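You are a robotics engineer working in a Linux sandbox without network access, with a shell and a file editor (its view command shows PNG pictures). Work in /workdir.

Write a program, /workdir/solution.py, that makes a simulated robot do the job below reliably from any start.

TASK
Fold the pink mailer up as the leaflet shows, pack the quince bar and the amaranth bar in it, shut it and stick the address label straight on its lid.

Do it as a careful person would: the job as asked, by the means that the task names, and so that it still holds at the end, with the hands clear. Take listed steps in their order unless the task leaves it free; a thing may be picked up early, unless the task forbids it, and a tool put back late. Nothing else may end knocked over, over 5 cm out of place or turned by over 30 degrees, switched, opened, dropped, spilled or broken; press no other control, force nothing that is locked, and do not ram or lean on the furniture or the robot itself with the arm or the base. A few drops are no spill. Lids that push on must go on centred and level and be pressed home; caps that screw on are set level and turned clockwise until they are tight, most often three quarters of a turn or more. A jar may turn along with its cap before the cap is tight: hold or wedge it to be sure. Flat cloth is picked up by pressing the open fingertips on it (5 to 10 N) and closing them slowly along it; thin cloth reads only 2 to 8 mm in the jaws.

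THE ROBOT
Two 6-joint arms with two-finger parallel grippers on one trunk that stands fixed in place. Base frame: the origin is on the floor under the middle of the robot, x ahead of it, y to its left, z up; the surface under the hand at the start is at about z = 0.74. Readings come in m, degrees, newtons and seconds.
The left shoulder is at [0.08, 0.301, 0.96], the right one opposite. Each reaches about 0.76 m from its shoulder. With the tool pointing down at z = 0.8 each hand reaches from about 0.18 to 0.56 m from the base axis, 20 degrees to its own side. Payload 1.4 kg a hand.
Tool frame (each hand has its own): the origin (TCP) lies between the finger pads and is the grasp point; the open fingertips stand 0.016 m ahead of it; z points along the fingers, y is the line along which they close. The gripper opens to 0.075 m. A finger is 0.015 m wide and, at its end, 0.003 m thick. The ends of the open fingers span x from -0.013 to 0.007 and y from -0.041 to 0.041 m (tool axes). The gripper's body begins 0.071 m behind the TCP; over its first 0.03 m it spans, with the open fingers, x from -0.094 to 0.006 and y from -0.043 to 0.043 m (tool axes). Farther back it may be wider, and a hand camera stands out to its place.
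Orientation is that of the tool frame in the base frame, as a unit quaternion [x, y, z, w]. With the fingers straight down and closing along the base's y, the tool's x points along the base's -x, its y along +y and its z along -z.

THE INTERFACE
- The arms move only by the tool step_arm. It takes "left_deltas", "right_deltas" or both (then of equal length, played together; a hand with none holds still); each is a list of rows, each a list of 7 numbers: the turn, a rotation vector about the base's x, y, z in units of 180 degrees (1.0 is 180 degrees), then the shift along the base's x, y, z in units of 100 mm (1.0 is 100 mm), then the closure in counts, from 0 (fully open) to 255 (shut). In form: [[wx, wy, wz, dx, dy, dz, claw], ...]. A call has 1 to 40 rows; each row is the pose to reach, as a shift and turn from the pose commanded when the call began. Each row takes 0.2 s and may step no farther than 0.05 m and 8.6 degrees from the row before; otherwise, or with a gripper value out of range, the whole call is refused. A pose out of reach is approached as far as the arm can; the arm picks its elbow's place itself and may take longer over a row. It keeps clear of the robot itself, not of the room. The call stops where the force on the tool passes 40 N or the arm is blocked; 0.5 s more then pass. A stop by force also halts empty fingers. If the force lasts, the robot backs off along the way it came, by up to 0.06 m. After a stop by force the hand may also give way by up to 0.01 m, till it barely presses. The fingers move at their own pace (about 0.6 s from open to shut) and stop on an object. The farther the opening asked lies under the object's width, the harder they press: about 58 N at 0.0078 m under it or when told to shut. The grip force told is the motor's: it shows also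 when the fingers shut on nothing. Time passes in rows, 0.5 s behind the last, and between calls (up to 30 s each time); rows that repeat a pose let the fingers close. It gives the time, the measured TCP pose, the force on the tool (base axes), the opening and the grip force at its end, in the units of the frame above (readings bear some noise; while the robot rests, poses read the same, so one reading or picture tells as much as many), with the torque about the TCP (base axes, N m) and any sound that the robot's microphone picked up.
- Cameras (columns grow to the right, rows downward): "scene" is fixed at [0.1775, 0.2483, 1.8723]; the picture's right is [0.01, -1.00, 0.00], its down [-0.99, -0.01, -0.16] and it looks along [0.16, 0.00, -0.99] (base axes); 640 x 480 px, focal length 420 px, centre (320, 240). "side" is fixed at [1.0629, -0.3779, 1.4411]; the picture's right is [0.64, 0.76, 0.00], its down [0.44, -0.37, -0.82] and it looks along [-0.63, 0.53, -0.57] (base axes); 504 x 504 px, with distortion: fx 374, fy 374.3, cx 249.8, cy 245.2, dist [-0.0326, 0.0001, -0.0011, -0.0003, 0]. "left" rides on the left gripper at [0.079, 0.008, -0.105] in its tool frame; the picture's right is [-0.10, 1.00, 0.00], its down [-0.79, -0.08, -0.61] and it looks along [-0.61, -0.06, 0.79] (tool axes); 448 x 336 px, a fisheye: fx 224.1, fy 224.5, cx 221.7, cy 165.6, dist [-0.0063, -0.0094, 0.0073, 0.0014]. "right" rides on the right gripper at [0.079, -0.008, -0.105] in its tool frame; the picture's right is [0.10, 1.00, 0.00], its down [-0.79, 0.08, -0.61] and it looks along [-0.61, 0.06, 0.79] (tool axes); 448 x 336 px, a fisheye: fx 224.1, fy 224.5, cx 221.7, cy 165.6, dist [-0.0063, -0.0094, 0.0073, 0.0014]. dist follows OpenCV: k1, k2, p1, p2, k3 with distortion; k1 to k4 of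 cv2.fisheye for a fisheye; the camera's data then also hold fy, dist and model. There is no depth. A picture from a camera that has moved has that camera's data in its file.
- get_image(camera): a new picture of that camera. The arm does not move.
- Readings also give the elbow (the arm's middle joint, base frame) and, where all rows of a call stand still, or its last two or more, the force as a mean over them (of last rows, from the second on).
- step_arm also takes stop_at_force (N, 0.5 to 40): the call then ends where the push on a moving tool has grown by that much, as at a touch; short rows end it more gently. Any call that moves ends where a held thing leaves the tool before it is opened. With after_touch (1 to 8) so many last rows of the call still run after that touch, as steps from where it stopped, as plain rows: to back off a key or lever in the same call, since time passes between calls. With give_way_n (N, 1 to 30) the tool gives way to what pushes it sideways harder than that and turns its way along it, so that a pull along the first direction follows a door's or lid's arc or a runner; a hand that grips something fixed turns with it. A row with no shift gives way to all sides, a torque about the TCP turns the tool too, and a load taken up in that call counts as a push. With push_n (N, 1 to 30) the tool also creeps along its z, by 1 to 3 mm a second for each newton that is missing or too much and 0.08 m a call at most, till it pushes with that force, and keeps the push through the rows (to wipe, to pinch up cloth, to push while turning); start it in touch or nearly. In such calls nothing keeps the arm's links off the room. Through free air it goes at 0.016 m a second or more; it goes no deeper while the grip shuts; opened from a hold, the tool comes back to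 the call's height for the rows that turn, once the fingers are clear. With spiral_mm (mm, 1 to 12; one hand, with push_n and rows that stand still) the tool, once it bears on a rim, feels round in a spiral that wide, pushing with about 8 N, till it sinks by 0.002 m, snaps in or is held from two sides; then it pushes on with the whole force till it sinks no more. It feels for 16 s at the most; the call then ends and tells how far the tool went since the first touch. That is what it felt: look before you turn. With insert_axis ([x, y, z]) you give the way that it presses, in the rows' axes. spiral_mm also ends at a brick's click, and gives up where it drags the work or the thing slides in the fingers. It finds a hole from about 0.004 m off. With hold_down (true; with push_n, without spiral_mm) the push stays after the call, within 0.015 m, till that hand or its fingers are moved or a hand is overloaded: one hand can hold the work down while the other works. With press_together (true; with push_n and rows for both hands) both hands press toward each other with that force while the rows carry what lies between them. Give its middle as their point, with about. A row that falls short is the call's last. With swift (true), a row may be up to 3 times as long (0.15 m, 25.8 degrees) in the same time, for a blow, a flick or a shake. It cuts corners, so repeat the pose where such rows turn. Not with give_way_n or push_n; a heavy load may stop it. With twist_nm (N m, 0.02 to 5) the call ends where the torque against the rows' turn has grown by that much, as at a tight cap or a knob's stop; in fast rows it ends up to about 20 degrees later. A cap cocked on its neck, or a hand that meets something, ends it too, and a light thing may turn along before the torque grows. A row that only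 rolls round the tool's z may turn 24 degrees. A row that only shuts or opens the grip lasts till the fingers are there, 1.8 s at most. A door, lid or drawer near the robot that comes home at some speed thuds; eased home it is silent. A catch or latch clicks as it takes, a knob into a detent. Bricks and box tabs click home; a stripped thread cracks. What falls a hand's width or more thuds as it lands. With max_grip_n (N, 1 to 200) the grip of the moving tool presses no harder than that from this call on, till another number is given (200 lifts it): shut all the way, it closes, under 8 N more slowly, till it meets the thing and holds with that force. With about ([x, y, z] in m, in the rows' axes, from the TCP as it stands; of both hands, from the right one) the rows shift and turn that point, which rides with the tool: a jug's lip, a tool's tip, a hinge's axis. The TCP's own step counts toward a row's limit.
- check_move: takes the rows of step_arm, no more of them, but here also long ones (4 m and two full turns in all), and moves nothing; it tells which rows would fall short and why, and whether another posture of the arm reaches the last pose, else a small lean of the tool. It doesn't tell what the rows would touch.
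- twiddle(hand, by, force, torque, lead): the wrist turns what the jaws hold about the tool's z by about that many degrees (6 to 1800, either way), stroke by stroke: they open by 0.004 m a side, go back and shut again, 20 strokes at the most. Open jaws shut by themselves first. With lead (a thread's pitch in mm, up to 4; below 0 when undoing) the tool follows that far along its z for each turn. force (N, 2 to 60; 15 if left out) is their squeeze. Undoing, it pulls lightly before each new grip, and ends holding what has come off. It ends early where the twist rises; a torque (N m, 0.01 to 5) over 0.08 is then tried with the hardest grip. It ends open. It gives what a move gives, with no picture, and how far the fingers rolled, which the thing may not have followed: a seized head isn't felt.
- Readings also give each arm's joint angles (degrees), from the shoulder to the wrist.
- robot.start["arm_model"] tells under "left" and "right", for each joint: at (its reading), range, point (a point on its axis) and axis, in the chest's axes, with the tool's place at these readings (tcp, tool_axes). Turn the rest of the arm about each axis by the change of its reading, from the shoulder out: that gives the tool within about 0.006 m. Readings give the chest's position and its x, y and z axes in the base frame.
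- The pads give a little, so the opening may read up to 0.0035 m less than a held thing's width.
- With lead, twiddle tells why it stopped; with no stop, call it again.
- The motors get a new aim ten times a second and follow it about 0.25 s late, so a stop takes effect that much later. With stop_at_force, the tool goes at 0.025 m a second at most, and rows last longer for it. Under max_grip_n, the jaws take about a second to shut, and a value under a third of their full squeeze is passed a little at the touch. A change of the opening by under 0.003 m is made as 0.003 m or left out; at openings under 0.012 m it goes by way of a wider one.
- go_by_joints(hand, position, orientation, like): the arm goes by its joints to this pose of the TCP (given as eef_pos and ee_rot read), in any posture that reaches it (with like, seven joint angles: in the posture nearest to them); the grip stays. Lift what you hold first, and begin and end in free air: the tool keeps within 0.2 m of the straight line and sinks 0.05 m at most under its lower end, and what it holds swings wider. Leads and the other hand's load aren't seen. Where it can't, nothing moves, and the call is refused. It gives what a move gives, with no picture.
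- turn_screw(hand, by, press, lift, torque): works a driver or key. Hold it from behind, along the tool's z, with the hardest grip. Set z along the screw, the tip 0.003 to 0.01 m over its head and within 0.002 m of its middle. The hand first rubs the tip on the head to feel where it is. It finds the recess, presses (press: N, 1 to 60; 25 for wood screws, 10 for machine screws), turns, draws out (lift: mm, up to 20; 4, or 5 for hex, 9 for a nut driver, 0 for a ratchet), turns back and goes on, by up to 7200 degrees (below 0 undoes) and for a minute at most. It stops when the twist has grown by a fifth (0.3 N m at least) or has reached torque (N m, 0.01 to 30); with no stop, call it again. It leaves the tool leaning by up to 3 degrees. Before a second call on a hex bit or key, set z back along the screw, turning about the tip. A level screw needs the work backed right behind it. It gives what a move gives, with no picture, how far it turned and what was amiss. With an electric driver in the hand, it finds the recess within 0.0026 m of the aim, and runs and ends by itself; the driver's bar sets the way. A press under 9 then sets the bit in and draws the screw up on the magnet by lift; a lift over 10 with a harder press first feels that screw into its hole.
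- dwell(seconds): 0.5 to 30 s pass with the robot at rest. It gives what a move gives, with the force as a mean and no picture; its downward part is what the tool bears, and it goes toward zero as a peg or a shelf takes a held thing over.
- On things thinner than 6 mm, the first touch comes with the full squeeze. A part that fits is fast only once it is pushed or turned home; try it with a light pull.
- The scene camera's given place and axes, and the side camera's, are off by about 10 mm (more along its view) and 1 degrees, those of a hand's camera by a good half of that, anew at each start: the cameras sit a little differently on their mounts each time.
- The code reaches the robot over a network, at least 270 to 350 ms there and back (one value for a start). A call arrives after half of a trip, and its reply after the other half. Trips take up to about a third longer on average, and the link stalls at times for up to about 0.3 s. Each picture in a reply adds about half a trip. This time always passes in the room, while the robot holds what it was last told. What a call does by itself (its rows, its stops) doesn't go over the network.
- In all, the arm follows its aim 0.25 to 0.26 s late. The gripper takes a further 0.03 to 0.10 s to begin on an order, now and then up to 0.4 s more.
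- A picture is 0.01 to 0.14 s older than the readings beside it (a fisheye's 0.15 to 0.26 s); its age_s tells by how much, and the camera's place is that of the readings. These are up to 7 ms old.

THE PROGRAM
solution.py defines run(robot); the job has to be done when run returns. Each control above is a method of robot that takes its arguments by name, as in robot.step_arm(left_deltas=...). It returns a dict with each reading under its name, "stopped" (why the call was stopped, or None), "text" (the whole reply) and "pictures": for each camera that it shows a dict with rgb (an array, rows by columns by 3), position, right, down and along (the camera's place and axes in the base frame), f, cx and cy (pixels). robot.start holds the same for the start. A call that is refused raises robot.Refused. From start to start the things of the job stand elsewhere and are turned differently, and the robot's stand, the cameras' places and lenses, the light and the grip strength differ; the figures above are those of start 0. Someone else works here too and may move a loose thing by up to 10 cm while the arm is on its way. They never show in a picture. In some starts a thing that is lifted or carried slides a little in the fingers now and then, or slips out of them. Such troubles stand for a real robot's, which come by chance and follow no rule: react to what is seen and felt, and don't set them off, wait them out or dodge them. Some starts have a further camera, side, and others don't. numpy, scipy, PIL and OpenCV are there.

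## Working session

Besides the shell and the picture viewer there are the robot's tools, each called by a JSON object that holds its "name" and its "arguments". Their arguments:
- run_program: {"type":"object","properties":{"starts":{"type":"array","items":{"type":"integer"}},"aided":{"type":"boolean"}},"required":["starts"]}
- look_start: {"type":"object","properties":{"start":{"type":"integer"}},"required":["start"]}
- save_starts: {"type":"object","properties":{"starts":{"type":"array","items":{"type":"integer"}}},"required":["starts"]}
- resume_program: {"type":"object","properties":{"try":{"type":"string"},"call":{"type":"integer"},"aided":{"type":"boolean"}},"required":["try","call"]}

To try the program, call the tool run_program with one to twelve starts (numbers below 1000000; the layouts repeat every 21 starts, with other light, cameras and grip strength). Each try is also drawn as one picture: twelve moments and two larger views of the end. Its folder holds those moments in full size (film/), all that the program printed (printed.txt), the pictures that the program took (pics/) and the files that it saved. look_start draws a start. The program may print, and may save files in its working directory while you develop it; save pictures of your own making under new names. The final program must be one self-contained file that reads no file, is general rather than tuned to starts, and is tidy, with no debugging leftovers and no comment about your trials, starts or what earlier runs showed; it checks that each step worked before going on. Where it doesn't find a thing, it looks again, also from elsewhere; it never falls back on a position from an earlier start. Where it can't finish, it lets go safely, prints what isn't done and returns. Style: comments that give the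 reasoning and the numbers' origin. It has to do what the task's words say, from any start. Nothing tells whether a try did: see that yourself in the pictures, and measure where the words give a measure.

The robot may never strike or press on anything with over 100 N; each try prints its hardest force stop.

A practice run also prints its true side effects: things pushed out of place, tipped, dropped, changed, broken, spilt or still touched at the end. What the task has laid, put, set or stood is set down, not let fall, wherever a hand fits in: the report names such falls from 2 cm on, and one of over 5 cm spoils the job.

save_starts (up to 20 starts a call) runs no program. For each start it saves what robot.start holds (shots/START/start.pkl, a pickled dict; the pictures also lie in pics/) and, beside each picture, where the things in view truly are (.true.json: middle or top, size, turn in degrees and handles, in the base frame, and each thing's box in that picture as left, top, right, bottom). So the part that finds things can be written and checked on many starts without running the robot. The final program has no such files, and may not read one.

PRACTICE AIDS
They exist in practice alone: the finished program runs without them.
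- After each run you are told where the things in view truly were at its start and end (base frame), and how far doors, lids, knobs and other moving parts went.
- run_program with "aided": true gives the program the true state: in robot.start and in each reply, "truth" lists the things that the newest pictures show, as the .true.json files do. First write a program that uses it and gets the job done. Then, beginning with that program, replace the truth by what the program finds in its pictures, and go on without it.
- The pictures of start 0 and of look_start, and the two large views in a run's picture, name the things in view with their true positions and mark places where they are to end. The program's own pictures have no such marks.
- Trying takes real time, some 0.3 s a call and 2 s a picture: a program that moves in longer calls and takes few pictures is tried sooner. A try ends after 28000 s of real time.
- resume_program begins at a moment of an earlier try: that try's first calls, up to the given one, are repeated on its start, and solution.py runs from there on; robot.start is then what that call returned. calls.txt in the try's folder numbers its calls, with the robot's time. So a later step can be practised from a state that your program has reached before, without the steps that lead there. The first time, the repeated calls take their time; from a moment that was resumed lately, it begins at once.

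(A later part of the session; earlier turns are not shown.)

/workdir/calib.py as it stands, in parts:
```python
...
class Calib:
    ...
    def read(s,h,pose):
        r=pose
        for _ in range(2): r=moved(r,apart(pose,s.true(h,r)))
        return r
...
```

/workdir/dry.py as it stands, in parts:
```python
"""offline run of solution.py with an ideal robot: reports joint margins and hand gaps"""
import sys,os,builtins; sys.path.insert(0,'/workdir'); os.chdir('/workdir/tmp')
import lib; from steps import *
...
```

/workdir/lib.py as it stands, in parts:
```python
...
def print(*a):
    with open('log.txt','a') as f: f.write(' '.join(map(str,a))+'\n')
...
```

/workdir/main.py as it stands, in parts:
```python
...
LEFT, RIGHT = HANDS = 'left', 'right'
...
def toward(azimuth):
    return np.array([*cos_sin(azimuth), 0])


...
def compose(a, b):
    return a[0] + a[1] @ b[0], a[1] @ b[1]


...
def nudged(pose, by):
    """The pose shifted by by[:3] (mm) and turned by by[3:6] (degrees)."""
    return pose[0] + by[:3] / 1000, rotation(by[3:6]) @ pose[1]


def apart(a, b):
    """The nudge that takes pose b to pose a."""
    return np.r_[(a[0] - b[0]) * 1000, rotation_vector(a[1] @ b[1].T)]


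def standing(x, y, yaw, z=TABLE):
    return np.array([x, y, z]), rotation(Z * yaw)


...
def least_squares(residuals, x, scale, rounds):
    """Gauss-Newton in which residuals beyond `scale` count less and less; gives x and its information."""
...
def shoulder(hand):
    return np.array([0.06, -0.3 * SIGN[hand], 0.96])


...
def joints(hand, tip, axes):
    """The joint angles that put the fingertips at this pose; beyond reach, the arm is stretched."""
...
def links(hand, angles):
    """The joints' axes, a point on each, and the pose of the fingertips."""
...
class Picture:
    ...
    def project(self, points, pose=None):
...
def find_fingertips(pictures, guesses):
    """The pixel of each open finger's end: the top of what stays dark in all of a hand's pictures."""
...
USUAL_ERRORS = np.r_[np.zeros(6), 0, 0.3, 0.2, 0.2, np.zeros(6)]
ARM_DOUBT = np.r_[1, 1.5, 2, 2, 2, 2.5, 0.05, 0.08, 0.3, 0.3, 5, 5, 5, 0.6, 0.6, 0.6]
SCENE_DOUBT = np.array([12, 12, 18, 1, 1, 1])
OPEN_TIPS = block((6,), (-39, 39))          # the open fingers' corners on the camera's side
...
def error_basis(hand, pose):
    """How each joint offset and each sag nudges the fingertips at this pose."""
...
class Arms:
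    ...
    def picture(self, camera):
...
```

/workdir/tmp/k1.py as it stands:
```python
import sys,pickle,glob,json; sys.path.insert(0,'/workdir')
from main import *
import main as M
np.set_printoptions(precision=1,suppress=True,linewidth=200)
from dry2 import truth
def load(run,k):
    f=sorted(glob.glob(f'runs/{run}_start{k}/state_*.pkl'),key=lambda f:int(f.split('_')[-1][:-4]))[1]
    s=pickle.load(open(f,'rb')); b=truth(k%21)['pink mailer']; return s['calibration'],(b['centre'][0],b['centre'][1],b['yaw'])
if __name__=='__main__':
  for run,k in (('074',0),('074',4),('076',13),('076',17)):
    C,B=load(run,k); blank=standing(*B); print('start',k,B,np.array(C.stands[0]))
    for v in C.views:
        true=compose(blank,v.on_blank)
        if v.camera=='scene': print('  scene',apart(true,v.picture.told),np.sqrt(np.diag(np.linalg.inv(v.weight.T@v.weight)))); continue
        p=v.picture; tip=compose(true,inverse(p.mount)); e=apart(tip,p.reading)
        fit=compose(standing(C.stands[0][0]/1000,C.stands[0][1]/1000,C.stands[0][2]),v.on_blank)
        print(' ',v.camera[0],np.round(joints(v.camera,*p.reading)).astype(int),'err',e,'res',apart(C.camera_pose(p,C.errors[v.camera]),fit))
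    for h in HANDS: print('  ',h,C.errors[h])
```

```bash
cd /workdir && cat > tmp/k2.py <<'E'
import sys; sys.path.insert(0,'/workdir'); sys.path.insert(0,'/workdir/tmp')
from k1 import *
def basis(hand,pose,extra):
    B=error_basis(hand,pose); q=joints(hand,*pose); lines,points,(tip,axes)=links(hand,q); J=B[:,:6]
    t6=lines[5]@np.cross(axes[:,0]*.01,-9.81*Z)*10
    tor=[B[3:,6+k]@J[3:,1+k] for k in range(4)]
    cols={'sag6':J[:,5]*t6,'play4':J[:,3]*np.tanh(tor[2]/.1),'play5':J[:,4]*np.tanh(tor[3]/.1),'play6':J[:,5]*np.tanh(t6/.1)}
    for k in range(6): cols[f'gear{k+1}']=J[:,k]*(q[k]-[0,40,70,50,0,0][k])/50
    for k,n in enumerate('xyz'): cols['base'+n]=np.eye(6)[k]
    for k,n in enumerate('xy'): cols['tilt'+n]=np.r_[np.cross(np.eye(3)[k],tip-shoulder(hand))*np.radians(1000),np.eye(3)[k]]
    return np.c_[B,*[cols[e] for e in extra]] if extra else B
def fit(C,B,extra=(),noise=(1,.2),doubt=ARM_DOUBT,known=True,sd=None,scene=SCENE_DOUBT,views=None):
    views=views or C.views; n=16+len(extra); tips={}
    for h in HANDS:
        ps=[v.picture for v in C.views if v.camera==h]; tips[h]=ps[0],find_fingertips(ps,ps[0].project(OPEN_TIPS,ps[0].mount))
    W=[];BB=[]
    for v in views:
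        cov=np.linalg.inv(v.weight.T@v.weight)
        if v.camera!='scene': cov=cov+np.diag(np.repeat(np.array(noise)**2-np.array([.5,.1])**2,3))
        W.append(np.linalg.cholesky(np.linalg.inv(cov)).T); BB.append(None if v.camera=='scene' else basis(v.camera,v.picture.reading,extra))
    D=np.r_[doubt,sd or [3 if e.startswith('base') else .6 for e in extra]]; U=np.r_[USUAL_ERRORS,np.zeros(len(extra))]
    def un(x): return {'scene':x[:6],LEFT:x[6:6+n],RIGHT:x[6+n:6+2*n]},x[-3:]
    def raw(x):
        E,s=un(x); bl=standing(s[0]/1000,s[1]/1000,s[2]); out=[]
        for v,b in zip(views,BB):
            e=E[v.camera]; p=v.picture
            cam=nudged(p.told,e) if b is None else compose(nudged(p.reading,b@np.r_[e[:10],e[16:]]),nudged(p.mount,e[10:16]))
            out.append(apart(cam,compose(bl,v.on_blank)))
        return out
    def res(x):
        E,s=un(x); P=[w@r for w,r in zip(W,raw(x))]
        for h,(p,px) in tips.items(): P+=[(p.project(OPEN_TIPS,nudged(p.mount,E[h][10:16]))-px).ravel(),(E[h]-U)/D]
        P.append(E['scene']/scene); P.append((s-np.multiply(B,(1000,1000,1)))/(np.array([.4,.4,.3]) if known else 1e4))
        return np.concatenate(P)
    x,H=least_squares(res,np.r_[np.zeros(6),U,U,np.multiply(B,(1000,1000,1))],3,4)
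    r=np.array([a for a,v in zip(raw(x),views) if v.camera!='scene']); R=res(x)
    ev=-.5*(R@R)-.5*np.linalg.slogdet(H)[1]+sum(np.linalg.slogdet(w)[1] for w in W)-2*np.log(D).sum()
    return un(x),r,ev
DATA=[load(*a) for a in (('074',0),('074',4),('076',13),('076',17))]
if __name__=='__main__':
    for C,B in DATA:
        (E,s),r,ev=fit(C,B); print(s,E['scene']); [print('   ',E[h]) for h in HANDS]
    for extra in [(),('sag6',),('play4',),('play5',),('play6',),*[(f'gear{k}',) for k in range(1,7)],('basex','basey','basez'),('tiltx','tilty')]:
        F=[fit(C,B,extra) for C,B in DATA]; r=np.concatenate([f[1] for f in F])
        print(extra,np.round(np.sqrt((r**2).mean(0)),2).tolist(),round(sum(f[2] for f in F),1),np.array([f[0][0][h][16:] for f in F for h in HANDS]).T[:1])
E
python tmp/k2.py
```

```text
[493.4 119.1  62.7] [ 16.5 -12.5 -24.3  -0.    0.5   0.1]
    [ 1.2  2.  -3.5  2.6 -2.   5.4 -0.   0.3  0.4  0.1  3.9 -1.8 -4.1 -0.2 -0.1  0.1]
    [-1.8  1.8 -3.8  4.6  1.5  2.5  0.   0.3  0.2  0.2 -7.3  1.8 11.3 -0.2  0.1  0.3]
[437.3  25.2 142.2] [ 9.   9.3 -3.8  0.2  0.5 -0. ]
    [-0.1 -0.4 -1.4 -0.1  0.5 -0.3  0.   0.3  0.3  0.3  5.6 -3.7 -6.3  0.2  0.4 -0.2]
    [ 0.9 -2.2 -0.1 -2.5 -1.2  1.9  0.1  0.3  0.3  0.2 14.2 -0.3 -9.9 -0.8 -0.   0.1]
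[ 491.8   -5.5 -179.8] [-3.7 13.6 -8.4 -0.  -0.5 -0.1]
    [-1.1 -1.2  0.5 -2.1  1.8 -2.6 -0.   0.3  0.2  0.2  0.5 -2.5 -4.3 -0.   0.1 -0. ]
    [-0.   2.1 -4.6  4.  -1.3 -1.2  0.   0.2  0.3  0.   8.5 -5.8  5.2  0.1  0.1 -0.1]
[504.2 -13.4 135.5] [ 3.2  5.8 -2.6 -0.9  1.4 -0.3]
    [ -0.4  -4.3   3.7  -4.7  -0.6  -3.6   0.    0.4   0.2   0.2   0.5  -2.1 -12.7  -0.3  -0.2  -0.7]
    [-0.1  2.6 -5.4  4.4 -1.1 -0.8 -0.   0.2  0.1  0.1 -5.7 -2.5  3.5 -0.2 -0.2 -0.1]
() [2.17, 2.32, 1.2, 0.18, 0.21, 0.19] -336.8 []
('sag6',) [2.16, 2.3, 1.17, 0.18, 0.2, 0.18] -340.6 [[ 0.  -0.1 -0.2  0.4 -0.   0.   0.1  0. ]]
('play4',) [2.1, 2.32, 1.17, 0.18, 0.21, 0.19] -337.2 [[ 0.4  0.3  0.1  0.1 -0.1  0.2 -0.3  0.3]]
('play5',) [2.13, 2.33, 1.2, 0.17, 0.21, 0.18] -341.0 [[-0.2  0.2  0.2  0.  -0.1 -0.2 -0.1 -0.3]]
('play6',) [2.16, 2.3, 1.18, 0.18, 0.2, 0.18] -349.0 [[ 0.  -0.  -0.1  0.1 -0.1  0.   0.   0. ]]
('gear1',) [1.92, 2.11, 1.22, 0.18, 0.21, 0.2] -322.5 [[-0.8 -0.2  0.1  0.3  0.2 -0.8  0.5 -0.4]]
('gear2',) [2.16, 2.34, 0.99, 0.18, 0.21, 0.19] -330.9 [[-0.4 -0.1  0.3  1.2 -0.1  0.1  0.7 -0.1]]
('gear3',) [2.04, 2.21, 1.13, 0.2, 0.23, 0.19] -328.0 [[ 0.6  0.2 -0.2 -0.5 -0.1  0.3 -0.7  0.2]]
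('gear4',) [2.12, 2.28, 1.17, 0.19, 0.22, 0.19] -336.9 [[-0.5 -0.2 -0.1 -0.2 -0.  -0.2  0.3 -0. ]]
('gear5',) [2.14, 2.32, 1.2, 0.17, 0.21, 0.18] -338.6 [[ 0.4 -0.1 -0.2 -0.   0.1  0.3  0.1  0.3]]
('gear6',) [2.16, 2.31, 1.2, 0.18, 0.21, 0.18] -351.5 [[ 0.1 -0.   0.   0.1  0.  -0.  -0.   0. ]]
('basex', 'basey', 'basez') [1.27, 1.2, 0.91, 0.15, 0.16, 0.18] -251.6 [[  8.6   6.2   0.2  -7.2  -5.8   7.6 -13.5   6.1]]
('tiltx', 'tilty') [2.18, 2.32, 0.96, 0.17, 0.2, 0.16] -330.2 [[ 0.  -0.1 -0.  -1.   0.  -0.5 -0.4  0.1]]
```

```bash
cd /workdir && python - <<'E'
s=open('tmp/k2.py').read()
s=s.replace("    return np.c_[B,*","""    for k,n in ((1,'up'),(2,'fore'),(3,'wrist')): d=points[k+1]-points[k]; cols['len'+n]=np.r_[d/np.linalg.norm(d),0,0,0]
    out=toward(q[0]); cols['lenout']=np.r_[out,0,0,0]; cols['lenacross']=np.r_[np.cross(Z,out),0,0,0]
    cols['skew2']=np.r_[np.cross(out,tip-points[1])*np.radians(1000),out]
    return np.c_[B,*""").replace("[3 if e.startswith('base') else .6","[7 if e.startswith('base') else 3 if e.startswith('len') else .6")
open('tmp/k2.py','w').write(s)
E
cat > tmp/k3.py <<'E'
import sys; sys.path.insert(0,'/workdir'); sys.path.insert(0,'/workdir/tmp')
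from k2 import *
b=('basex','basey','basez')
for C,B in DATA:
    (E,s),r,ev=fit(C,B,b); print(s,E['scene']); [print('   ',E[h]) for h in HANDS]
for extra in [b,b[:2],('lenup','lenfore'),('lenout','lenacross'),*[b+(e,) for e in ('sag6','play4','play5','gear1','gear2','gear3','gear4','gear5','lenup','lenfore','lenwrist','lenacross','skew2')],b+('tiltx','tilty')]:
    F=[fit(C,B,extra) for C,B in DATA]; r=np.concatenate([f[1] for f in F])
    print(extra[-2:],np.round(np.sqrt((r**2).mean(0)),2).tolist(),round(sum(f[2] for f in F),1),np.array([f[0][0][h][16:] for f in F for h in HANDS]).T[-1])
E
python tmp/k3.py
```

```text
[493.9 119.   62.8] [ 16.7 -12.9 -24.4  -0.    0.5   0.2]
    [ 0.6  0.5 -0.7  1.3 -1.9  4.4 -0.   0.3  0.3  0.1  4.9 -2.1 -4.9 -0.3 -0.2  0.4 10.9 -1.1  4. ]
    [-0.5  0.6 -1.1  2.8  1.1  3.6  0.   0.3  0.2  0.3 -7.1  2.1 11.2 -0.1  0.1  0.3 11.7 -5.5  3.2]
[437.   25.  142.1] [ 8.5  9.4 -3.8  0.2  0.5 -0.1]
    [-0.3 -0.2 -1.3 -0.4  0.5 -0.4  0.   0.3  0.3  0.3  5.7 -3.6 -6.1  0.3  0.3 -0.2  0.5  1.7  1.8]
    [  0.2   0.6  -1.7  -3.1  -1.1   1.2   0.1   0.3   0.4   0.   14.   -0.2  -8.   -0.8  -0.1   0.1 -10.4  -1.9   8.1]
[ 492.   -5. -180.] [-3.8 14.4 -8.4  0.  -0.5 -0.3]
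    [-0.3 -0.4 -1.8 -1.   1.5 -2.  -0.   0.3  0.2  0.1  0.2 -2.6 -3.9 -0.   0.1  0.3 -8.2  0.6 -2.9]
    [-0.2  0.2 -0.4  1.4 -1.2 -1.3  0.   0.3  0.3  0.2  8.7 -5.7  4.2  0.2  0.1 -0.2  9.   6.3  6.3]
[504.  -13.  135.7] [ 3.1  5.6 -2.6 -0.9  1.4 -0. ]
    [  0.9  -1.   -2.3  -1.9  -0.9  -2.8   0.    0.3   0.2   0.2   0.4  -2.3 -12.5  -0.4  -0.2  -0.5 -17.3   0.5  -3.9]
    [ 0.1  1.1 -1.6  2.1 -1.  -0.5  0.   0.3  0.   0.2 -6.2 -2.4  4.4 -0.2 -0.3 -0.3  8.3  0.5  7.9]
('basey', 'basez') [1.2, 1.06, 0.82, 0.14, 0.15, 0.18] -231.0 [ 4.   3.2  1.8  8.1 -2.9  6.3 -3.9  7.9]
('basex', 'basey') [1.23, 1.11, 0.93, 0.14, 0.15, 0.18] -233.2 [-1.1 -5.1  1.5 -1.7  1.1  6.6  0.7  1.6]
('lenup', 'lenfore') [1.63, 1.7, 0.86, 0.16, 0.17, 0.18] -278.8 [ 5.   0.9 -0.9 -6.1 -2.1  3.1 -6.8  2.7]
('lenout', 'lenacross') [1.75, 1.85, 0.95, 0.15, 0.17, 0.18] -291.8 [ 2.3 -3.  -0.8 -0.9 -2.4  0.6 -3.3 -1.4]
('basez', 'sag6') [1.18, 1.05, 0.81, 0.14, 0.15, 0.17] -235.3 [ 0.2 -0.1 -0.2  0.2 -0.1  0.2  0.   0.1]
('basez', 'play4') [1.2, 1.05, 0.79, 0.14, 0.15, 0.18] -233.9 [ 0.1  0.2  0.1  0.2 -0.1  0.1 -0.2  0.2]
('basez', 'play5') [1.19, 1.06, 0.81, 0.13, 0.14, 0.17] -236.7 [-0.2  0.1  0.1 -0.2 -0.2 -0.1 -0.1 -0.1]
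('basez', 'gear1') [1.2, 1.09, 0.8, 0.13, 0.15, 0.16] -234.5 [-0.3  0.   0.1 -0.3 -0.2 -0.3 -0.1 -0.1]
('basez', 'gear2') [1.19, 1.07, 0.75, 0.13, 0.14, 0.18] -231.0 [-0.1  0.1  0.2  0.6 -0.1  0.5  0.2  0.3]
('basez', 'gear3') [1.19, 1.06, 0.8, 0.14, 0.14, 0.18] -234.6 [ 0.1 -0.2 -0.2 -0.1  0.1 -0.2 -0.2 -0.4]
('basez', 'gear4') [1.2, 1.06, 0.8, 0.14, 0.14, 0.18] -232.9 [-0.1  0.1 -0.1 -0.4 -0.1 -0.1  0.1  0.5]
('basez', 'gear5') [1.19, 1.06, 0.81, 0.13, 0.14, 0.17] -233.9 [ 0.2 -0.2 -0.2  0.3  0.2  0.1  0.1  0.1]
('basez', 'lenup') [1.2, 1.05, 0.8, 0.13, 0.15, 0.18] -231.9 [ 1.3  0.3  0.6  2.3 -1.1  1.4 -1.1  1.1]
('basez', 'lenfore') [1.21, 1.06, 0.78, 0.14, 0.15, 0.18] -232.4 [ 1.7 -0.5 -0.7 -2.  -0.5 -1.3 -1.4 -0.2]
('basez', 'lenwrist') [1.19, 1.04, 0.81, 0.13, 0.15, 0.18] -231.6 [-0.8  0.  -1.2 -1.9 -0.2  0.6 -0.  -1.4]
('basez', 'lenacross') [1.2, 1.05, 0.82, 0.13, 0.15, 0.18] -232.4 [ 0.3 -0.3 -1.3 -1.  -0.5 -0.2 -0.5 -0.9]
('basez', 'skew2') [1.19, 1.05, 0.82, 0.14, 0.15, 0.16] -231.4 [-0.2  0.1  0.3 -0.7  0.1 -0.4 -0.1 -0.1]
('tiltx', 'tilty') [1.18, 1.07, 0.56, 0.13, 0.13, 0.15] -227.0 [-0.1 -0.1  0.1 -0.8 -0.2 -0.3 -0.1 -0.2]
```

```bash
cd /workdir && wc -l src/*.py && cat src/a_geometry.py src/b_mailer.py
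```

```text
  192 src/a_geometry.py
   80 src/b_mailer.py
  251 src/c_vision.py
  242 src/d_arms.py
  387 src/e_job.py
  335 src/f_fold.py
  236 src/g_finish.py
 1723 total
"""Folds the pink mailer, packs the two bars, shuts the lid and sticks the label on it.

The arms are soft and read a few degrees wrong, while the folds need 2 to 3 mm. So the program first
calibrates hands and cameras on the flat blank, whose outline is known. It then brings the mailer to
one station for each stage, where both hands have room, and works in the mailer's own frame. Card
springs back to about 0.6 of the angle that it was held at, so each fold is taken to about 150
degrees and held there to make it stand near 90.

Places in the base frame are in metres, places on the mailer and jaw gaps in mm, angles in degrees.
A pose is a pair (position, matrix of axes).
"""
import heapq
import itertools
from collections import namedtuple
from functools import cache, partial

import cv2
import numpy as np
from scipy.spatial.transform import Rotation

X, Y, Z = np.eye(3)
ZERO = np.zeros(3)
TABLE = 0.74
LEFT, RIGHT = HANDS = 'left', 'right'
SIGN = {LEFT: -1, RIGHT: 1}                 # the side of the mailer that a hand works on
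OTHER = {LEFT: RIGHT, RIGHT: LEFT}


class Trouble(Exception):
    """A move was stopped, or a check found that a step has not worked."""


# ---------------------------------------------------------------------------------------- geometry

def cos_sin(angle):
    return np.cos(np.radians(angle)), np.sin(np.radians(angle))


def wrap(angle):
    return (angle + 180) % 360 - 180


def span(first, last, step=8):
    return np.linspace(first, last, int(abs(last - first) / step) + 2)


def toward(azimuth):
    return np.array([*cos_sin(azimuth), 0])


def rotation(vector):
    return cv2.Rodrigues(np.radians(vector))[0]


def rotation_vector(axes):
    return np.degrees(Rotation.from_matrix(axes).as_rotvec())


def lean(azimuth, tilt, camera):
    """Tool axes: from straight down, the camera on the side `camera`, tilted toward `azimuth`."""
    down = np.column_stack([toward(camera), toward(camera - 90), -Z])
    return rotation(toward(azimuth - 90) * tilt) @ down


def compose(a, b):
    return a[0] + a[1] @ b[0], a[1] @ b[1]


def inverse(pose):
    return -pose[1].T @ pose[0], pose[1].T


def nudged(pose, by):
    """The pose shifted by by[:3] (mm) and turned by by[3:6] (degrees)."""
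    return pose[0] + by[:3] / 1000, rotation(by[3:6]) @ pose[1]


def apart(a, b):
    """The nudge that takes pose b to pose a."""
    return np.r_[(a[0] - b[0]) * 1000, rotation_vector(a[1] @ b[1].T)]


def standing(x, y, yaw, z=TABLE):
    return np.array([x, y, z]), rotation(Z * yaw)


def block(xs, ys, zs=(0,)):
    """All points with these coordinates (mm), in metres."""
    return np.array(list(itertools.product(xs, ys, zs))) / 1000


def least_squares(residuals, x, scale, rounds):
    """Gauss-Newton in which residuals beyond `scale` count less and less; gives x and its information."""
    for _ in range(rounds):
        r = residuals(x)
        jacobian = np.column_stack([(residuals(x + 1e-3 * e) - r) / 1e-3 for e in np.eye(len(x))])
        step = np.zeros(len(x))
        for _ in range(4):
            weight = 1 / np.hypot(1, (r + jacobian @ step) / scale)
            information = jacobian.T @ (jacobian * weight[:, None])
            step = -np.linalg.solve(information, jacobian.T @ (weight * r))
        x = x + step
    return x, information


# ----------------------------------------------------------------------------------------- the arm

# Offsets and axes of the six joints from the shoulder out, and their ranges, after arm_model.
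CHAIN = (((0, 0, 0), Z), ((0.02, 0, 0), Y), ((0, 0, 0.264), Y),
         ((0.245, 0, 0.06), Y), ((0.074, 0, 0), Z), ((0, 0, 0), X))
RANGES = np.array([(-140, 140), (-88, 118), (2, 175), (-88, 88), (-88, 88), (-118, 118)])
STIFFNESS = np.array([220, 260, 170, 14, 16, 11])       # N m per radian: how far the joints give
TIP = np.array([0.001, 0, 0.016])                       # the middle of the fingertips, in tool axes
TO_TIP = np.array([0.1823, 0, -0.045])                  # the same point, from the wrist's centre
# Points over the gripper's body, its camera and the wrist, from the fingertips in tool axes.
BULK = np.concatenate([block((-95, -45, 5), (-47, 0, 47), (-138, -87)),
                       block((61, 103), (-26, 26), (-151, -111)),
                       block((-80, -45, -10), (-35, 0, 35), (-216, -180, -150))])


def shoulder(hand):
    return np.array([0.06, -0.3 * SIGN[hand], 0.96])


def heading(hand, point):
    x, y = point[:2] - shoulder(hand)[:2]
    return np.degrees(np.arctan2(y, x))


def joints(hand, tip, axes):
    """The joint angles that put the fingertips at this pose; beyond reach, the arm is stretched."""
    along = axes[:, 2]
    wrist = tip - TO_TIP[0] * along + TO_TIP[2] * axes[:, 0] - shoulder(hand)
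    yaw = np.arctan2(wrist[1], wrist[0])
    out = toward(np.degrees(yaw))
    across = np.array([-out[1], out[0], 0])
    pitch = (np.arctan2(-along[2], along @ out) + np.pi / 2) % (2 * np.pi) - np.pi / 2
    link = np.cos(pitch) * out - np.sin(pitch) * Z
    bend = wrist - 0.074 * link - 0.02 * out
    upper, fore, distance = 0.264, np.hypot(0.245, 0.06), np.linalg.norm(bend)
    inner = np.arccos(np.clip((upper ** 2 + fore ** 2 - distance ** 2) / (2 * upper * fore), -1, 1))
    lift = np.pi / 2 - np.arctan2(bend[2], bend @ out) - np.arctan2(fore * np.sin(inner),
                                                                    upper - fore * np.cos(inner))
    elbow = np.pi - inner + np.arctan2(0.06, 0.245)
    unrolled = -np.sin(pitch) * out - np.cos(pitch) * Z
    roll = np.arctan2(-axes[:, 1] @ unrolled, axes[:, 0] @ unrolled)
    return np.degrees([yaw, lift, elbow, pitch - lift - elbow + np.pi / 2,
                       np.arcsin(np.clip(along @ across, -1, 1)), roll])


def links(hand, angles):
    """The joints' axes, a point on each, and the pose of the fingertips."""
    place, axes, lines, points = shoulder(hand), np.eye(3), [], []
    for (offset, axis), angle in zip(CHAIN, angles - np.array([0, 0, 90, 0, 0, 0])):
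        place = place + axes @ offset
        lines.append(axes @ axis)
        points.append(place)
        axes = axes @ rotation(axis * angle)
    return np.array(lines), np.array(points), (place + axes @ TO_TIP, axes @ np.column_stack([-Z, Y, X]))


def reachable(hand, tip, axes, spare=10):
    """Whether the pose leaves `spare` degrees at each joint and keeps off the robot's chest."""
    angles = joints(hand, tip, axes)
    bulk = BULK @ axes.T + tip
    # The elbow is straight at 14 degrees; the chest's keep-out ends at x = 0.172 and z = 0.925.
    return (min((angles - RANGES[:, 0]).min(), (RANGES[:, 1] - angles).min(), angles[2] - 20) > spare
            and not np.any((bulk[:, 0] < 0.178) & (bulk[:, 2] < 0.935)))


def between_arms(poses):
    """About how much room the arms leave each other: forearms, wrists and hands are 80 mm thick."""
    spines = []
    for hand, (tip, axes, *_) in poses.items():
        lines, points, _ = links(hand, joints(hand, tip, axes))
        knots = [*points[2:5], points[4] + 0.1 * lines[4], tip + axes @ (-0.06, 0, -0.11), tip + axes @ (0.07, 0, -0.13)]
        spines.append(np.linspace(knots[:-1], knots[1:], 8).reshape(-1, 3))
    return np.linalg.norm(spines[0][:, None] - spines[1], axis=2).min() - 0.08


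def leaning(hand, tip, axes, spare=8):
    """These axes, leaning out from the shoulder (or in) no more than the arm needs there; or None."""
    line = toward(heading(hand, tip) - 90)
    choices = (rotation(line * tilt) @ axes for tilt in sorted(range(-16, 38, 2), key=abs))
    return next((choice for choice in choices if reachable(hand, tip, choice, spare)), None)


def lowest(axes, gap=0):
    """How far the lowest corner of the fingers' ends lies under the middle of the fingertips."""
    return -(block((-6, 6), (-3 - gap / 2, 3 + gap / 2)) @ axes[2]).min()


# -------------------------------------------------------------------------------------- the mailer

# The blank as measured in hand-camera pictures, in mm from the middle of the base: x toward the
# right side wall, y toward the lid. A mailer's state is a dict with the base's x, y and yaw and with
# the fold angle of each panel that is not flat.
CARD = 3
PLACE = ('x', 'y', 'yaw')
Panel = namedtuple('Panel', 'parent hinge axis outline')


def describe_blank():
    def both_halves(half):
        return half + [(-x, y) for x, y in half[::-1] if x]

    panels = {
        'base': Panel(None, (0, 0), X, both_halves([(88.3, -51.5), (88.3, 51.5)])),
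        'front': Panel('base', (0, -51.5), -X, both_halves(
            [(0, -107.7), (5.5, -109.2), (9.5, -113.2), (11, -118.7), (85, -118.7), (85, -51.5)])),
        'back': Panel('base', (0, 51.5), X, both_halves([(85, 51.5), (85, 119.4)])),
        'lid': Panel('back', (0, 119.4), X, both_halves([(77, 119.4), (77, 218.9)])),
        'tuck': Panel('lid', (0, 218.9), X, both_halves(
            [(73, 218.9), (73, 260), (70.3, 270), (63, 277.3), (53, 280)]))}
    ear = [(85, 54), (128, 54.5), (131.8, 58), (131.8, 101.5), (106, 115.5), (85, 117)]
    wing = [(77, 120.5), (88, 121.5), (98, 125), (115, 138), (127, 151), (136, 162), (136, 190), (77, 211.5)]
    for side, s in SIGN.items():
        for name, parent, outline in (
                ('outer', 'base', [(88.3, -53), (156.4, -53), (156.4, 53), (88.3, 53)]),
                ('top', f'{side} outer', [(156.4, -48), (163, -48), (163, 48), (156.4, 48)]),
                ('inner', f'{side} top', [(163, -48), (228.2, -46), (228.2, 46), (163, 48)]),
                ('front ear', 'front', [(x, -y) for x, y in ear]), ('back ear', 'back', ear),
                ('wing', 'lid', wing)):
            panels[f'{side} {name}'] = Panel(parent, (s * outline[0][0], 0), -s * Y,
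                                             [(s * x, y) for x, y in outline])
    return panels


def rim_points(outline):
    """Points 6 mm apart along an outline, anticlockwise, and its direction at each."""
    corners = np.c_[outline, np.zeros(len(outline))] / 1000
    if np.cross(corners, np.roll(corners, -1, 0)).sum() < 0:
        corners = corners[::-1]
    points, directions = [], []
    for a, b in zip(corners, np.roll(corners, -1, 0)):
        length = np.linalg.norm(b - a)
        count = max(1, round(length / 0.006))
        points += [a + (b - a) * (k + 0.5) / count for k in range(count)]
        directions += [(b - a) / length] * count
    return np.array(points), np.array(directions)


PANELS = describe_blank()
RIMS = {name: rim_points(panel.outline) for name, panel in PANELS.items()}


def box_pose(state):
    return standing(*(state[key] for key in PLACE))


def panel_poses(state):
    """For each panel, the pose that takes a point of the flat blank to its place in the room."""
    poses = {None: compose(box_pose(state), (Z * CARD / 2000, np.eye(3)))}
    for name, panel in PANELS.items():
        hinge = np.array([*panel.hinge, 0]) / 1000
        fold = rotation(panel.axis * state[name]) if state.get(name) else np.eye(3)
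        poses[name] = compose(poses[panel.parent], (hinge - fold @ hinge, fold))
    del poses[None]
    return poses


def faces(state):
    """Both faces of all panels as polygons, with corners at most 12 mm apart to follow a fisheye."""
    polygons = []
    for name, (origin, axes) in panel_poses(state).items():
        corners = np.c_[PANELS[name].outline, np.zeros(len(PANELS[name].outline))]
        points = np.concatenate([np.linspace(a, b, int(np.linalg.norm(b - a) / 12) + 1, endpoint=False)
                                 for a, b in zip(corners, np.roll(corners, -1, 0))])
        polygons += [(points + Z * z) / 1000 @ axes.T + origin for z in (-CARD / 2, CARD / 2)]
    return polygons
```

```bash
cd /workdir && cat src/c_vision.py
```

```text
# ------------------------------------------------------------------------------------------ vision

BARS = {'quince bar': (20, 'red', 'cream'), 'amaranth bar': (18, 'tan', 'blue')}    # height, ends, band
FEEDER_TOP = TABLE + 0.075
Found = namedtuple('Found', 'x y yaw score')


class Picture:
    """A camera's picture with its lens, its pose and a mask for each colour that matters."""

    def __init__(self, data):
        self.lens = data
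        axes = np.column_stack([data['right'], data['down'], data['along']])
        self.pose = self.told = np.array(data['position'], float), Rotation.from_matrix(axes).as_matrix()
        self.reading = self.basis = self.mount = None       # a hand camera's link to its arm
        self.rgb = cv2.GaussianBlur(data['rgb'].astype(np.float32), (0, 0), 0.7)
        # The table is the white balance: its green is scaled to one fixed colour in every picture.
        red, blue, _ = self.chroma()
        table = (red < -0.03) & (blue < -0.03)
        if table.sum() > 3000:
            self.rgb *= np.float32([72, 97, 72]) / np.median(self.rgb[table], axis=0)
        red, blue, light = self.chroma()
        green = (red < -0.03) & (blue < -0.015)
        self.colour = {
            'green': green,
            'pink': (red > 0.045) & (red < 0.24) & (blue > -0.03) & (light > 170),
            'floor': (red > 0.1) & (blue < -0.035),
            'red': (red > 0.17) & (blue < -0.035),
            'tan': (red > 0.01) & (red < 0.16) & (blue < -0.085),
            'blue': (red < -0.02) & (blue > 0.012),
            'cream': (abs(red - 0.025) < 0.05) & (abs(blue + 0.045) < 0.045) & (light > 330),
            'white': (abs(red - 0.005) < 0.04) & (abs(blue + 0.02) < 0.04) & (light > 380),
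            'dark': ~green & (abs(red) < 0.05) & (light < 300)}
        # The black gripper fills a hand camera's picture from row 130 down, and tells nothing.
        self.shown = np.ones(green.shape, np.float32)
        if data.get('model') == 'fisheye':
            self.shown[130:] = ~self.colour['dark'][130:]

    def chroma(self):
        light = self.rgb.sum(2) + 30
        return (self.rgb[..., 0] - self.rgb[..., 1]) / light, (self.rgb[..., 2] - self.rgb[..., 1]) / light, light

    def any_of(self, *colours):
        return np.any([self.colour[name] for name in colours], axis=0).astype(np.float32) * self.shown

    def only(self, *colours):
        """Evidence for a thing of these colours: 1 where they show, -1 where anything else does."""
        return 2 * self.any_of(*colours) - self.shown

    def project(self, points, pose=None):
        place, axes = pose or self.pose
        x, y, z = np.moveaxis((points - place) @ axes, -1, 0)
        if self.lens.get('model') == 'fisheye':
            radius = np.hypot(x, y) + 1e-12
            angle = np.arctan2(radius, z)
            scale = angle * np.polyval([*self.lens['dist'][::-1], 1], np.minimum(angle, 1.4) ** 2) / radius
        else:
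            scale = 1 / np.maximum(z, 1e-3)
        return np.stack([self.lens['f'] * x * scale + self.lens['cx'],
                         self.lens.get('fy', self.lens['f']) * y * scale + self.lens['cy']], -1)

    def on_plane(self, image, plane, cells, step):
        """The image as it lies on the plane z = 0 of a pose, `cells` steps to each side of its origin."""
        line = np.arange(-cells, cells + 1) * step
        points = plane[0] + line[None, :, None] * plane[1][:, 0] + line[:, None, None] * plane[1][:, 1]
        pixels = self.project(points).astype(np.float32)
        return cv2.remap(image, pixels[..., 0], pixels[..., 1], cv2.INTER_LINEAR)

    def match(self, layers, plane, reach, yaws, step):
        """Slides and turns a thing over a plane to where it covers the most evidence.

        Each layer is an evidence image and the polygons of the thing that should cover it. Gives the
        shift and turn in the plane, and the mean evidence there.
        """
        eye = compose(inverse(plane), self.pose)[0]

        def shadow(points, yaw):
            points = points @ rotation(Z * yaw).T
            return (eye + (points - eye) * (eye[2] / np.maximum(eye[2] - points[:, 2:], 0.02)))[:, :2] / step

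        corners = np.concatenate([polygon for _, polygons in layers for polygon in polygons])
        half = int(max(abs(shadow(corners, yaw)).max() for yaw in yaws)) + 2
        slack = round(reach / step)
        views = [self.on_plane(image, plane, half + slack, step) for image, _ in layers]
        best = Found(0, 0, 0, -np.inf)
        for yaw in yaws:
            means = []
            for view, (_, polygons) in zip(views, layers):
                mask = np.zeros((2 * half + 1,) * 2, np.uint8)
                for polygon in polygons:
                    outline = np.round((shadow(polygon, yaw) + half) * 8).astype(np.int32)
                    cv2.fillPoly(mask, [outline if len(outline) > 8 else cv2.convexHull(outline)], 1, shift=3)
                means.append(cv2.matchTemplate(view, np.float32(mask / mask.sum()), cv2.TM_CCORR))
            # The worst layer counts most, so that a wide patch of one colour does not pass for the thing.
            _, score, _, (column, row) = cv2.minMaxLoc(0.6 * np.mean(means, 0) + 0.4 * np.min(means, 0))
            if score > best.score:
                best = Found((column - slack) * step, (row - slack) * step, yaw, score)
        return best

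    def find(self, layers, height, near, reach, turn, step=0.003):
        """A level thing within `reach` and `turn` of near = (x, y, yaw): first coarsely, then finely."""
        x, y, yaw = near[:3]
        for reach, yaws, step in ((reach, span(-turn, turn, 5), step), (3 * step, span(-5, 5, 0.7), step / 3)):
            found = self.match(layers, standing(x, y, 0, height), reach, yaw + yaws, step)
            x, y, yaw = x + found.x, y + found.y, found.yaw
        return Found(x, y, wrap(yaw), found.score)

    def find_table(self):
        """The table's outline in mm: the hull of the wide green patches, which leaves out its legs."""
        view = np.uint8(self.on_plane(self.any_of('green'), standing(0.5, 0, 0), 200, 0.004) > 0.5)
        view = cv2.morphologyEx(view, cv2.MORPH_OPEN, np.ones((15, 15), np.uint8))
        if not view.any():
            raise Trouble('the table is not in view')
        return np.float32(cv2.convexHull(cv2.findNonZero(view)) * 4 + (-300, -800))

    def find_mailer(self, state, reach, turn):
        polygons = [polygon - Z * TABLE for polygon in faces({**state, 'x': 0, 'y': 0, 'yaw': 0})]
        evidence = self.any_of('pink') - self.any_of('green', 'floor')
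        return self.find([(evidence, polygons)], TABLE, [state[key] for key in PLACE], reach, turn, 0.006)

    def find_bar(self, name, near, reach, floor=0):
        """A bar (85 x 46 mm with a 54 mm paper band) that lies `floor` mm over the table."""
        height, ends, band = BARS[name]
        layers = [(self.shown - 2 * self.any_of('green', 'pink'), [block((-42.5, 42.5), (-23, 23), (-height, 0))]),
                  (self.only(ends), [block((s * 28, s * 42), (-22, 22)) for s in (-1, 1)]),
                  (self.any_of(band) * 1.3 - self.any_of(ends, 'green', 'pink'), [block((-26, 26), (-22, 22))])]
        return self.find(layers, TABLE + (floor + height) / 1000, (*near[:2], 0), reach, 90)

    def find_label(self, near, reach, turn):
        """The label (80 x 56 mm) on its black feeder; its yaw points from its free end into the feeder."""
        feeder = [block((-8, 100), (s * 32, s * 56)) for s in (-1, 1)] + [block((44, 100), (-32, 32))]
        layers = [(self.only('white', 'cream'), [block((-40, 40), (-28, 28))]), (self.only('dark'), feeder)]
        return self.find(layers, FEEDER_TOP, near, reach, turn)

    def cover(self, state, pose=None):
        """The mask of the mailer as this picture would show it, at twice the picture's size."""
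        mask = np.zeros(np.multiply(self.shown.shape, 2), np.uint8)
        for polygon in faces(state):
            pixels = np.clip(self.project(polygon, pose), -2000, 2000) * 2 + 0.5
            cv2.fillPoly(mask, [np.round(pixels * 8).astype(np.int32)], 1, shift=3)
        return mask

    def misfit(self, state):
        """The area where picture and state disagree, as a share of the pink area that they agree on."""
        mask = self.cover(state)[::2, ::2]
        around = cv2.dilate(mask, np.ones((51, 51), np.uint8)) - mask
        pink = self.any_of('pink')
        return ((self.any_of('green', 'floor') * mask).sum() + (pink * around).sum()) / ((pink * mask).sum() + 1)

    def outline(self, state, pose):
        """The points of the panels' rims that have the table behind them, with their pixels and normals."""
        mask = self.cover(state, pose)
        size = np.array(self.shown.shape[::-1])
        parts = []
        for name, (origin, axes) in panel_poses(state).items():
            def pixels_of(local):
                return self.project(local @ axes.T + origin, pose)

            points, directions = RIMS[name]
            pixels = pixels_of(points)
            normals = (pixels_of(points + directions * 1e-3) - pixels)[:, ::-1] * (1, -1)
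            normals /= np.linalg.norm(normals, axis=1, keepdims=True) + 1e-9
            outward = pixels_of(points + np.cross(directions, Z) * 1e-3) - pixels
            normals *= np.sign((outward * normals).sum(1))[:, None]
            # Of the card's two faces, the one that shows farther out makes the outline.
            face = np.sign(((pixels_of(points + Z * 1e-3) - pixels) * normals).sum(1))
            points = points + face[:, None] * Z * CARD / 2000
            pixels = pixels_of(points)
            free = np.all((pixels > 3) & (pixels < size - 4), axis=1)
            for distance in (1.5, 4):
                column, row = np.clip(np.round((pixels + normals * distance) * 2 + 0.5), 0, 2 * size - 1).T
                free &= mask[row.astype(int), column.astype(int)] == 0
            parts.append((np.full(free.sum(), name), points[free], pixels[free], normals[free]))
        return [np.concatenate(column) for column in zip(*parts)]

    def edges(self, state, pose, reach):
        """Pairs the outline with the nearest pink edges, within `reach` pixels along its normals.

        Gives a function that tells, for another state and camera pose, how far each pair lies apart.
        """
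        names, points, pixels, normals = self.outline(state, pose)
        if not len(names):
            raise Trouble('the mailer is out of view')
        steps = np.arange(-reach - 5, reach + 5.01, 0.5)
        lines = (pixels[:, None] + steps[None, :, None] * normals[:, None]).astype(np.float32)
        pink, bare, rgb = (cv2.remap(image, lines[..., 0], lines[..., 1], cv2.INTER_LINEAR)
                           for image in (self.any_of('pink'), self.any_of('green', 'floor'), self.rgb))
        pink, bare, k = pink > 0.5, bare > 0.5, np.arange(10, len(steps) - 10)
        edge = pink[:, k - 4] & pink[:, k] & ~pink[:, k + 1] & ~pink[:, k + 5] & (bare[:, k + 4] | bare[:, k + 6])
        nearest, seen = k[np.where(edge, abs(steps[k]), np.inf).argmin(1)], edge.any(1)
        # Within 3 pixels of that change, the share of the inner colour gives the edge to a fraction.
        window = rgb[np.arange(len(lines))[:, None], nearest[:, None] + np.arange(-6, 7)]
        window = window - window[:, -1:]
        share = (window * window[:, :1]).sum(2) / ((window[:, :1] ** 2).sum(2) + 1e-6)
        targets = pixels + normals * (steps[nearest] - 3.25 + np.clip(share, 0, 1).sum(1) / 2)[:, None]
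        names, points, targets, normals = names[seen], points[seen], targets[seen], normals[seen]
        groups = {name: names == name for name in set(names)}

        def distances(state, pose):
            poses, world = panel_poses(state), np.empty_like(points)
            for name, rows in groups.items():
                world[rows] = points[rows] @ poses[name][1].T + poses[name][0]
            return ((self.project(world, pose) - targets) * normals).sum(1)

        return distances


def fit_mailer(pictures, state, free, reaches=(12, 8, 5, 3, 3)):
    """Fits the entries `free` of a state to the outline in these pictures, by ever nearer edges."""
    units = np.array([1e-3 if key in ('x', 'y') else 1 for key in free])
    x = first = np.array([state.get(key, 0) for key in free]) / units

    def state_at(x):
        return {**state, **dict(zip(free, x * units))}

    for reach in reaches:
        fits = [(picture.edges(state_at(x), picture.pose, reach), picture.pose) for picture in pictures]
        # The pull toward the first guess is weak; it holds only what the pictures do not show.
        x, _ = least_squares(lambda x: np.concatenate(
            [distances(state_at(x), pose) for distances, pose in fits] + [(x - first) * reach / 150]), x, reach / 6, 2)
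    return state_at(x)


def fit_camera(picture, state):
    """The camera's pose by the flat blank's outline, and its covariance; None without a clear fit."""
    x, doubt = np.zeros(6), np.array([15, 15, 15, 4, 4, 4])
    for reach in (18, 12, 8, 5, 3, 3):
        distances = picture.edges(state, nudged(picture.pose, x), reach)
        x, information = least_squares(
            lambda x: np.r_[distances(state, nudged(picture.pose, x)), x / doubt * reach / 6], x, reach / 6, 2)
    misfit = abs(distances(state, nudged(picture.pose, x)))
    if len(misfit) < 50 or np.median(misfit) > 0.7:
        return None
    return nudged(picture.pose, x), np.linalg.inv(information) * 0.8 ** 2


def find_fingertips(pictures, guesses):
    """The pixel of each open finger's end: the top of what stays dark in all of a hand's pictures."""
    brightest = np.max([picture.lens['rgb'].max(2) for picture in pictures], 0).astype(np.float32)
    found = []
    for left, top in guesses.astype(int) - 22:
        window = cv2.resize(brightest[top:top + 60, left:left + 45], None, fx=4, fy=4)
        dark = window < (np.percentile(window, 4) + np.median(window[:120])) / 2
        _, patches, sizes, _ = cv2.connectedComponentsWithStats(dark.astype(np.uint8))
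        finger = 1 + np.argmax(sizes[1:, cv2.CC_STAT_AREA])
        row = sizes[finger, cv2.CC_STAT_TOP]
        columns = np.nonzero(patches[row + 8] == finger)[0]
        found.append((left + (columns.mean() + 0.5) / 4 - 0.5, top + row / 4 - 0.5))
    return np.array(found)
```

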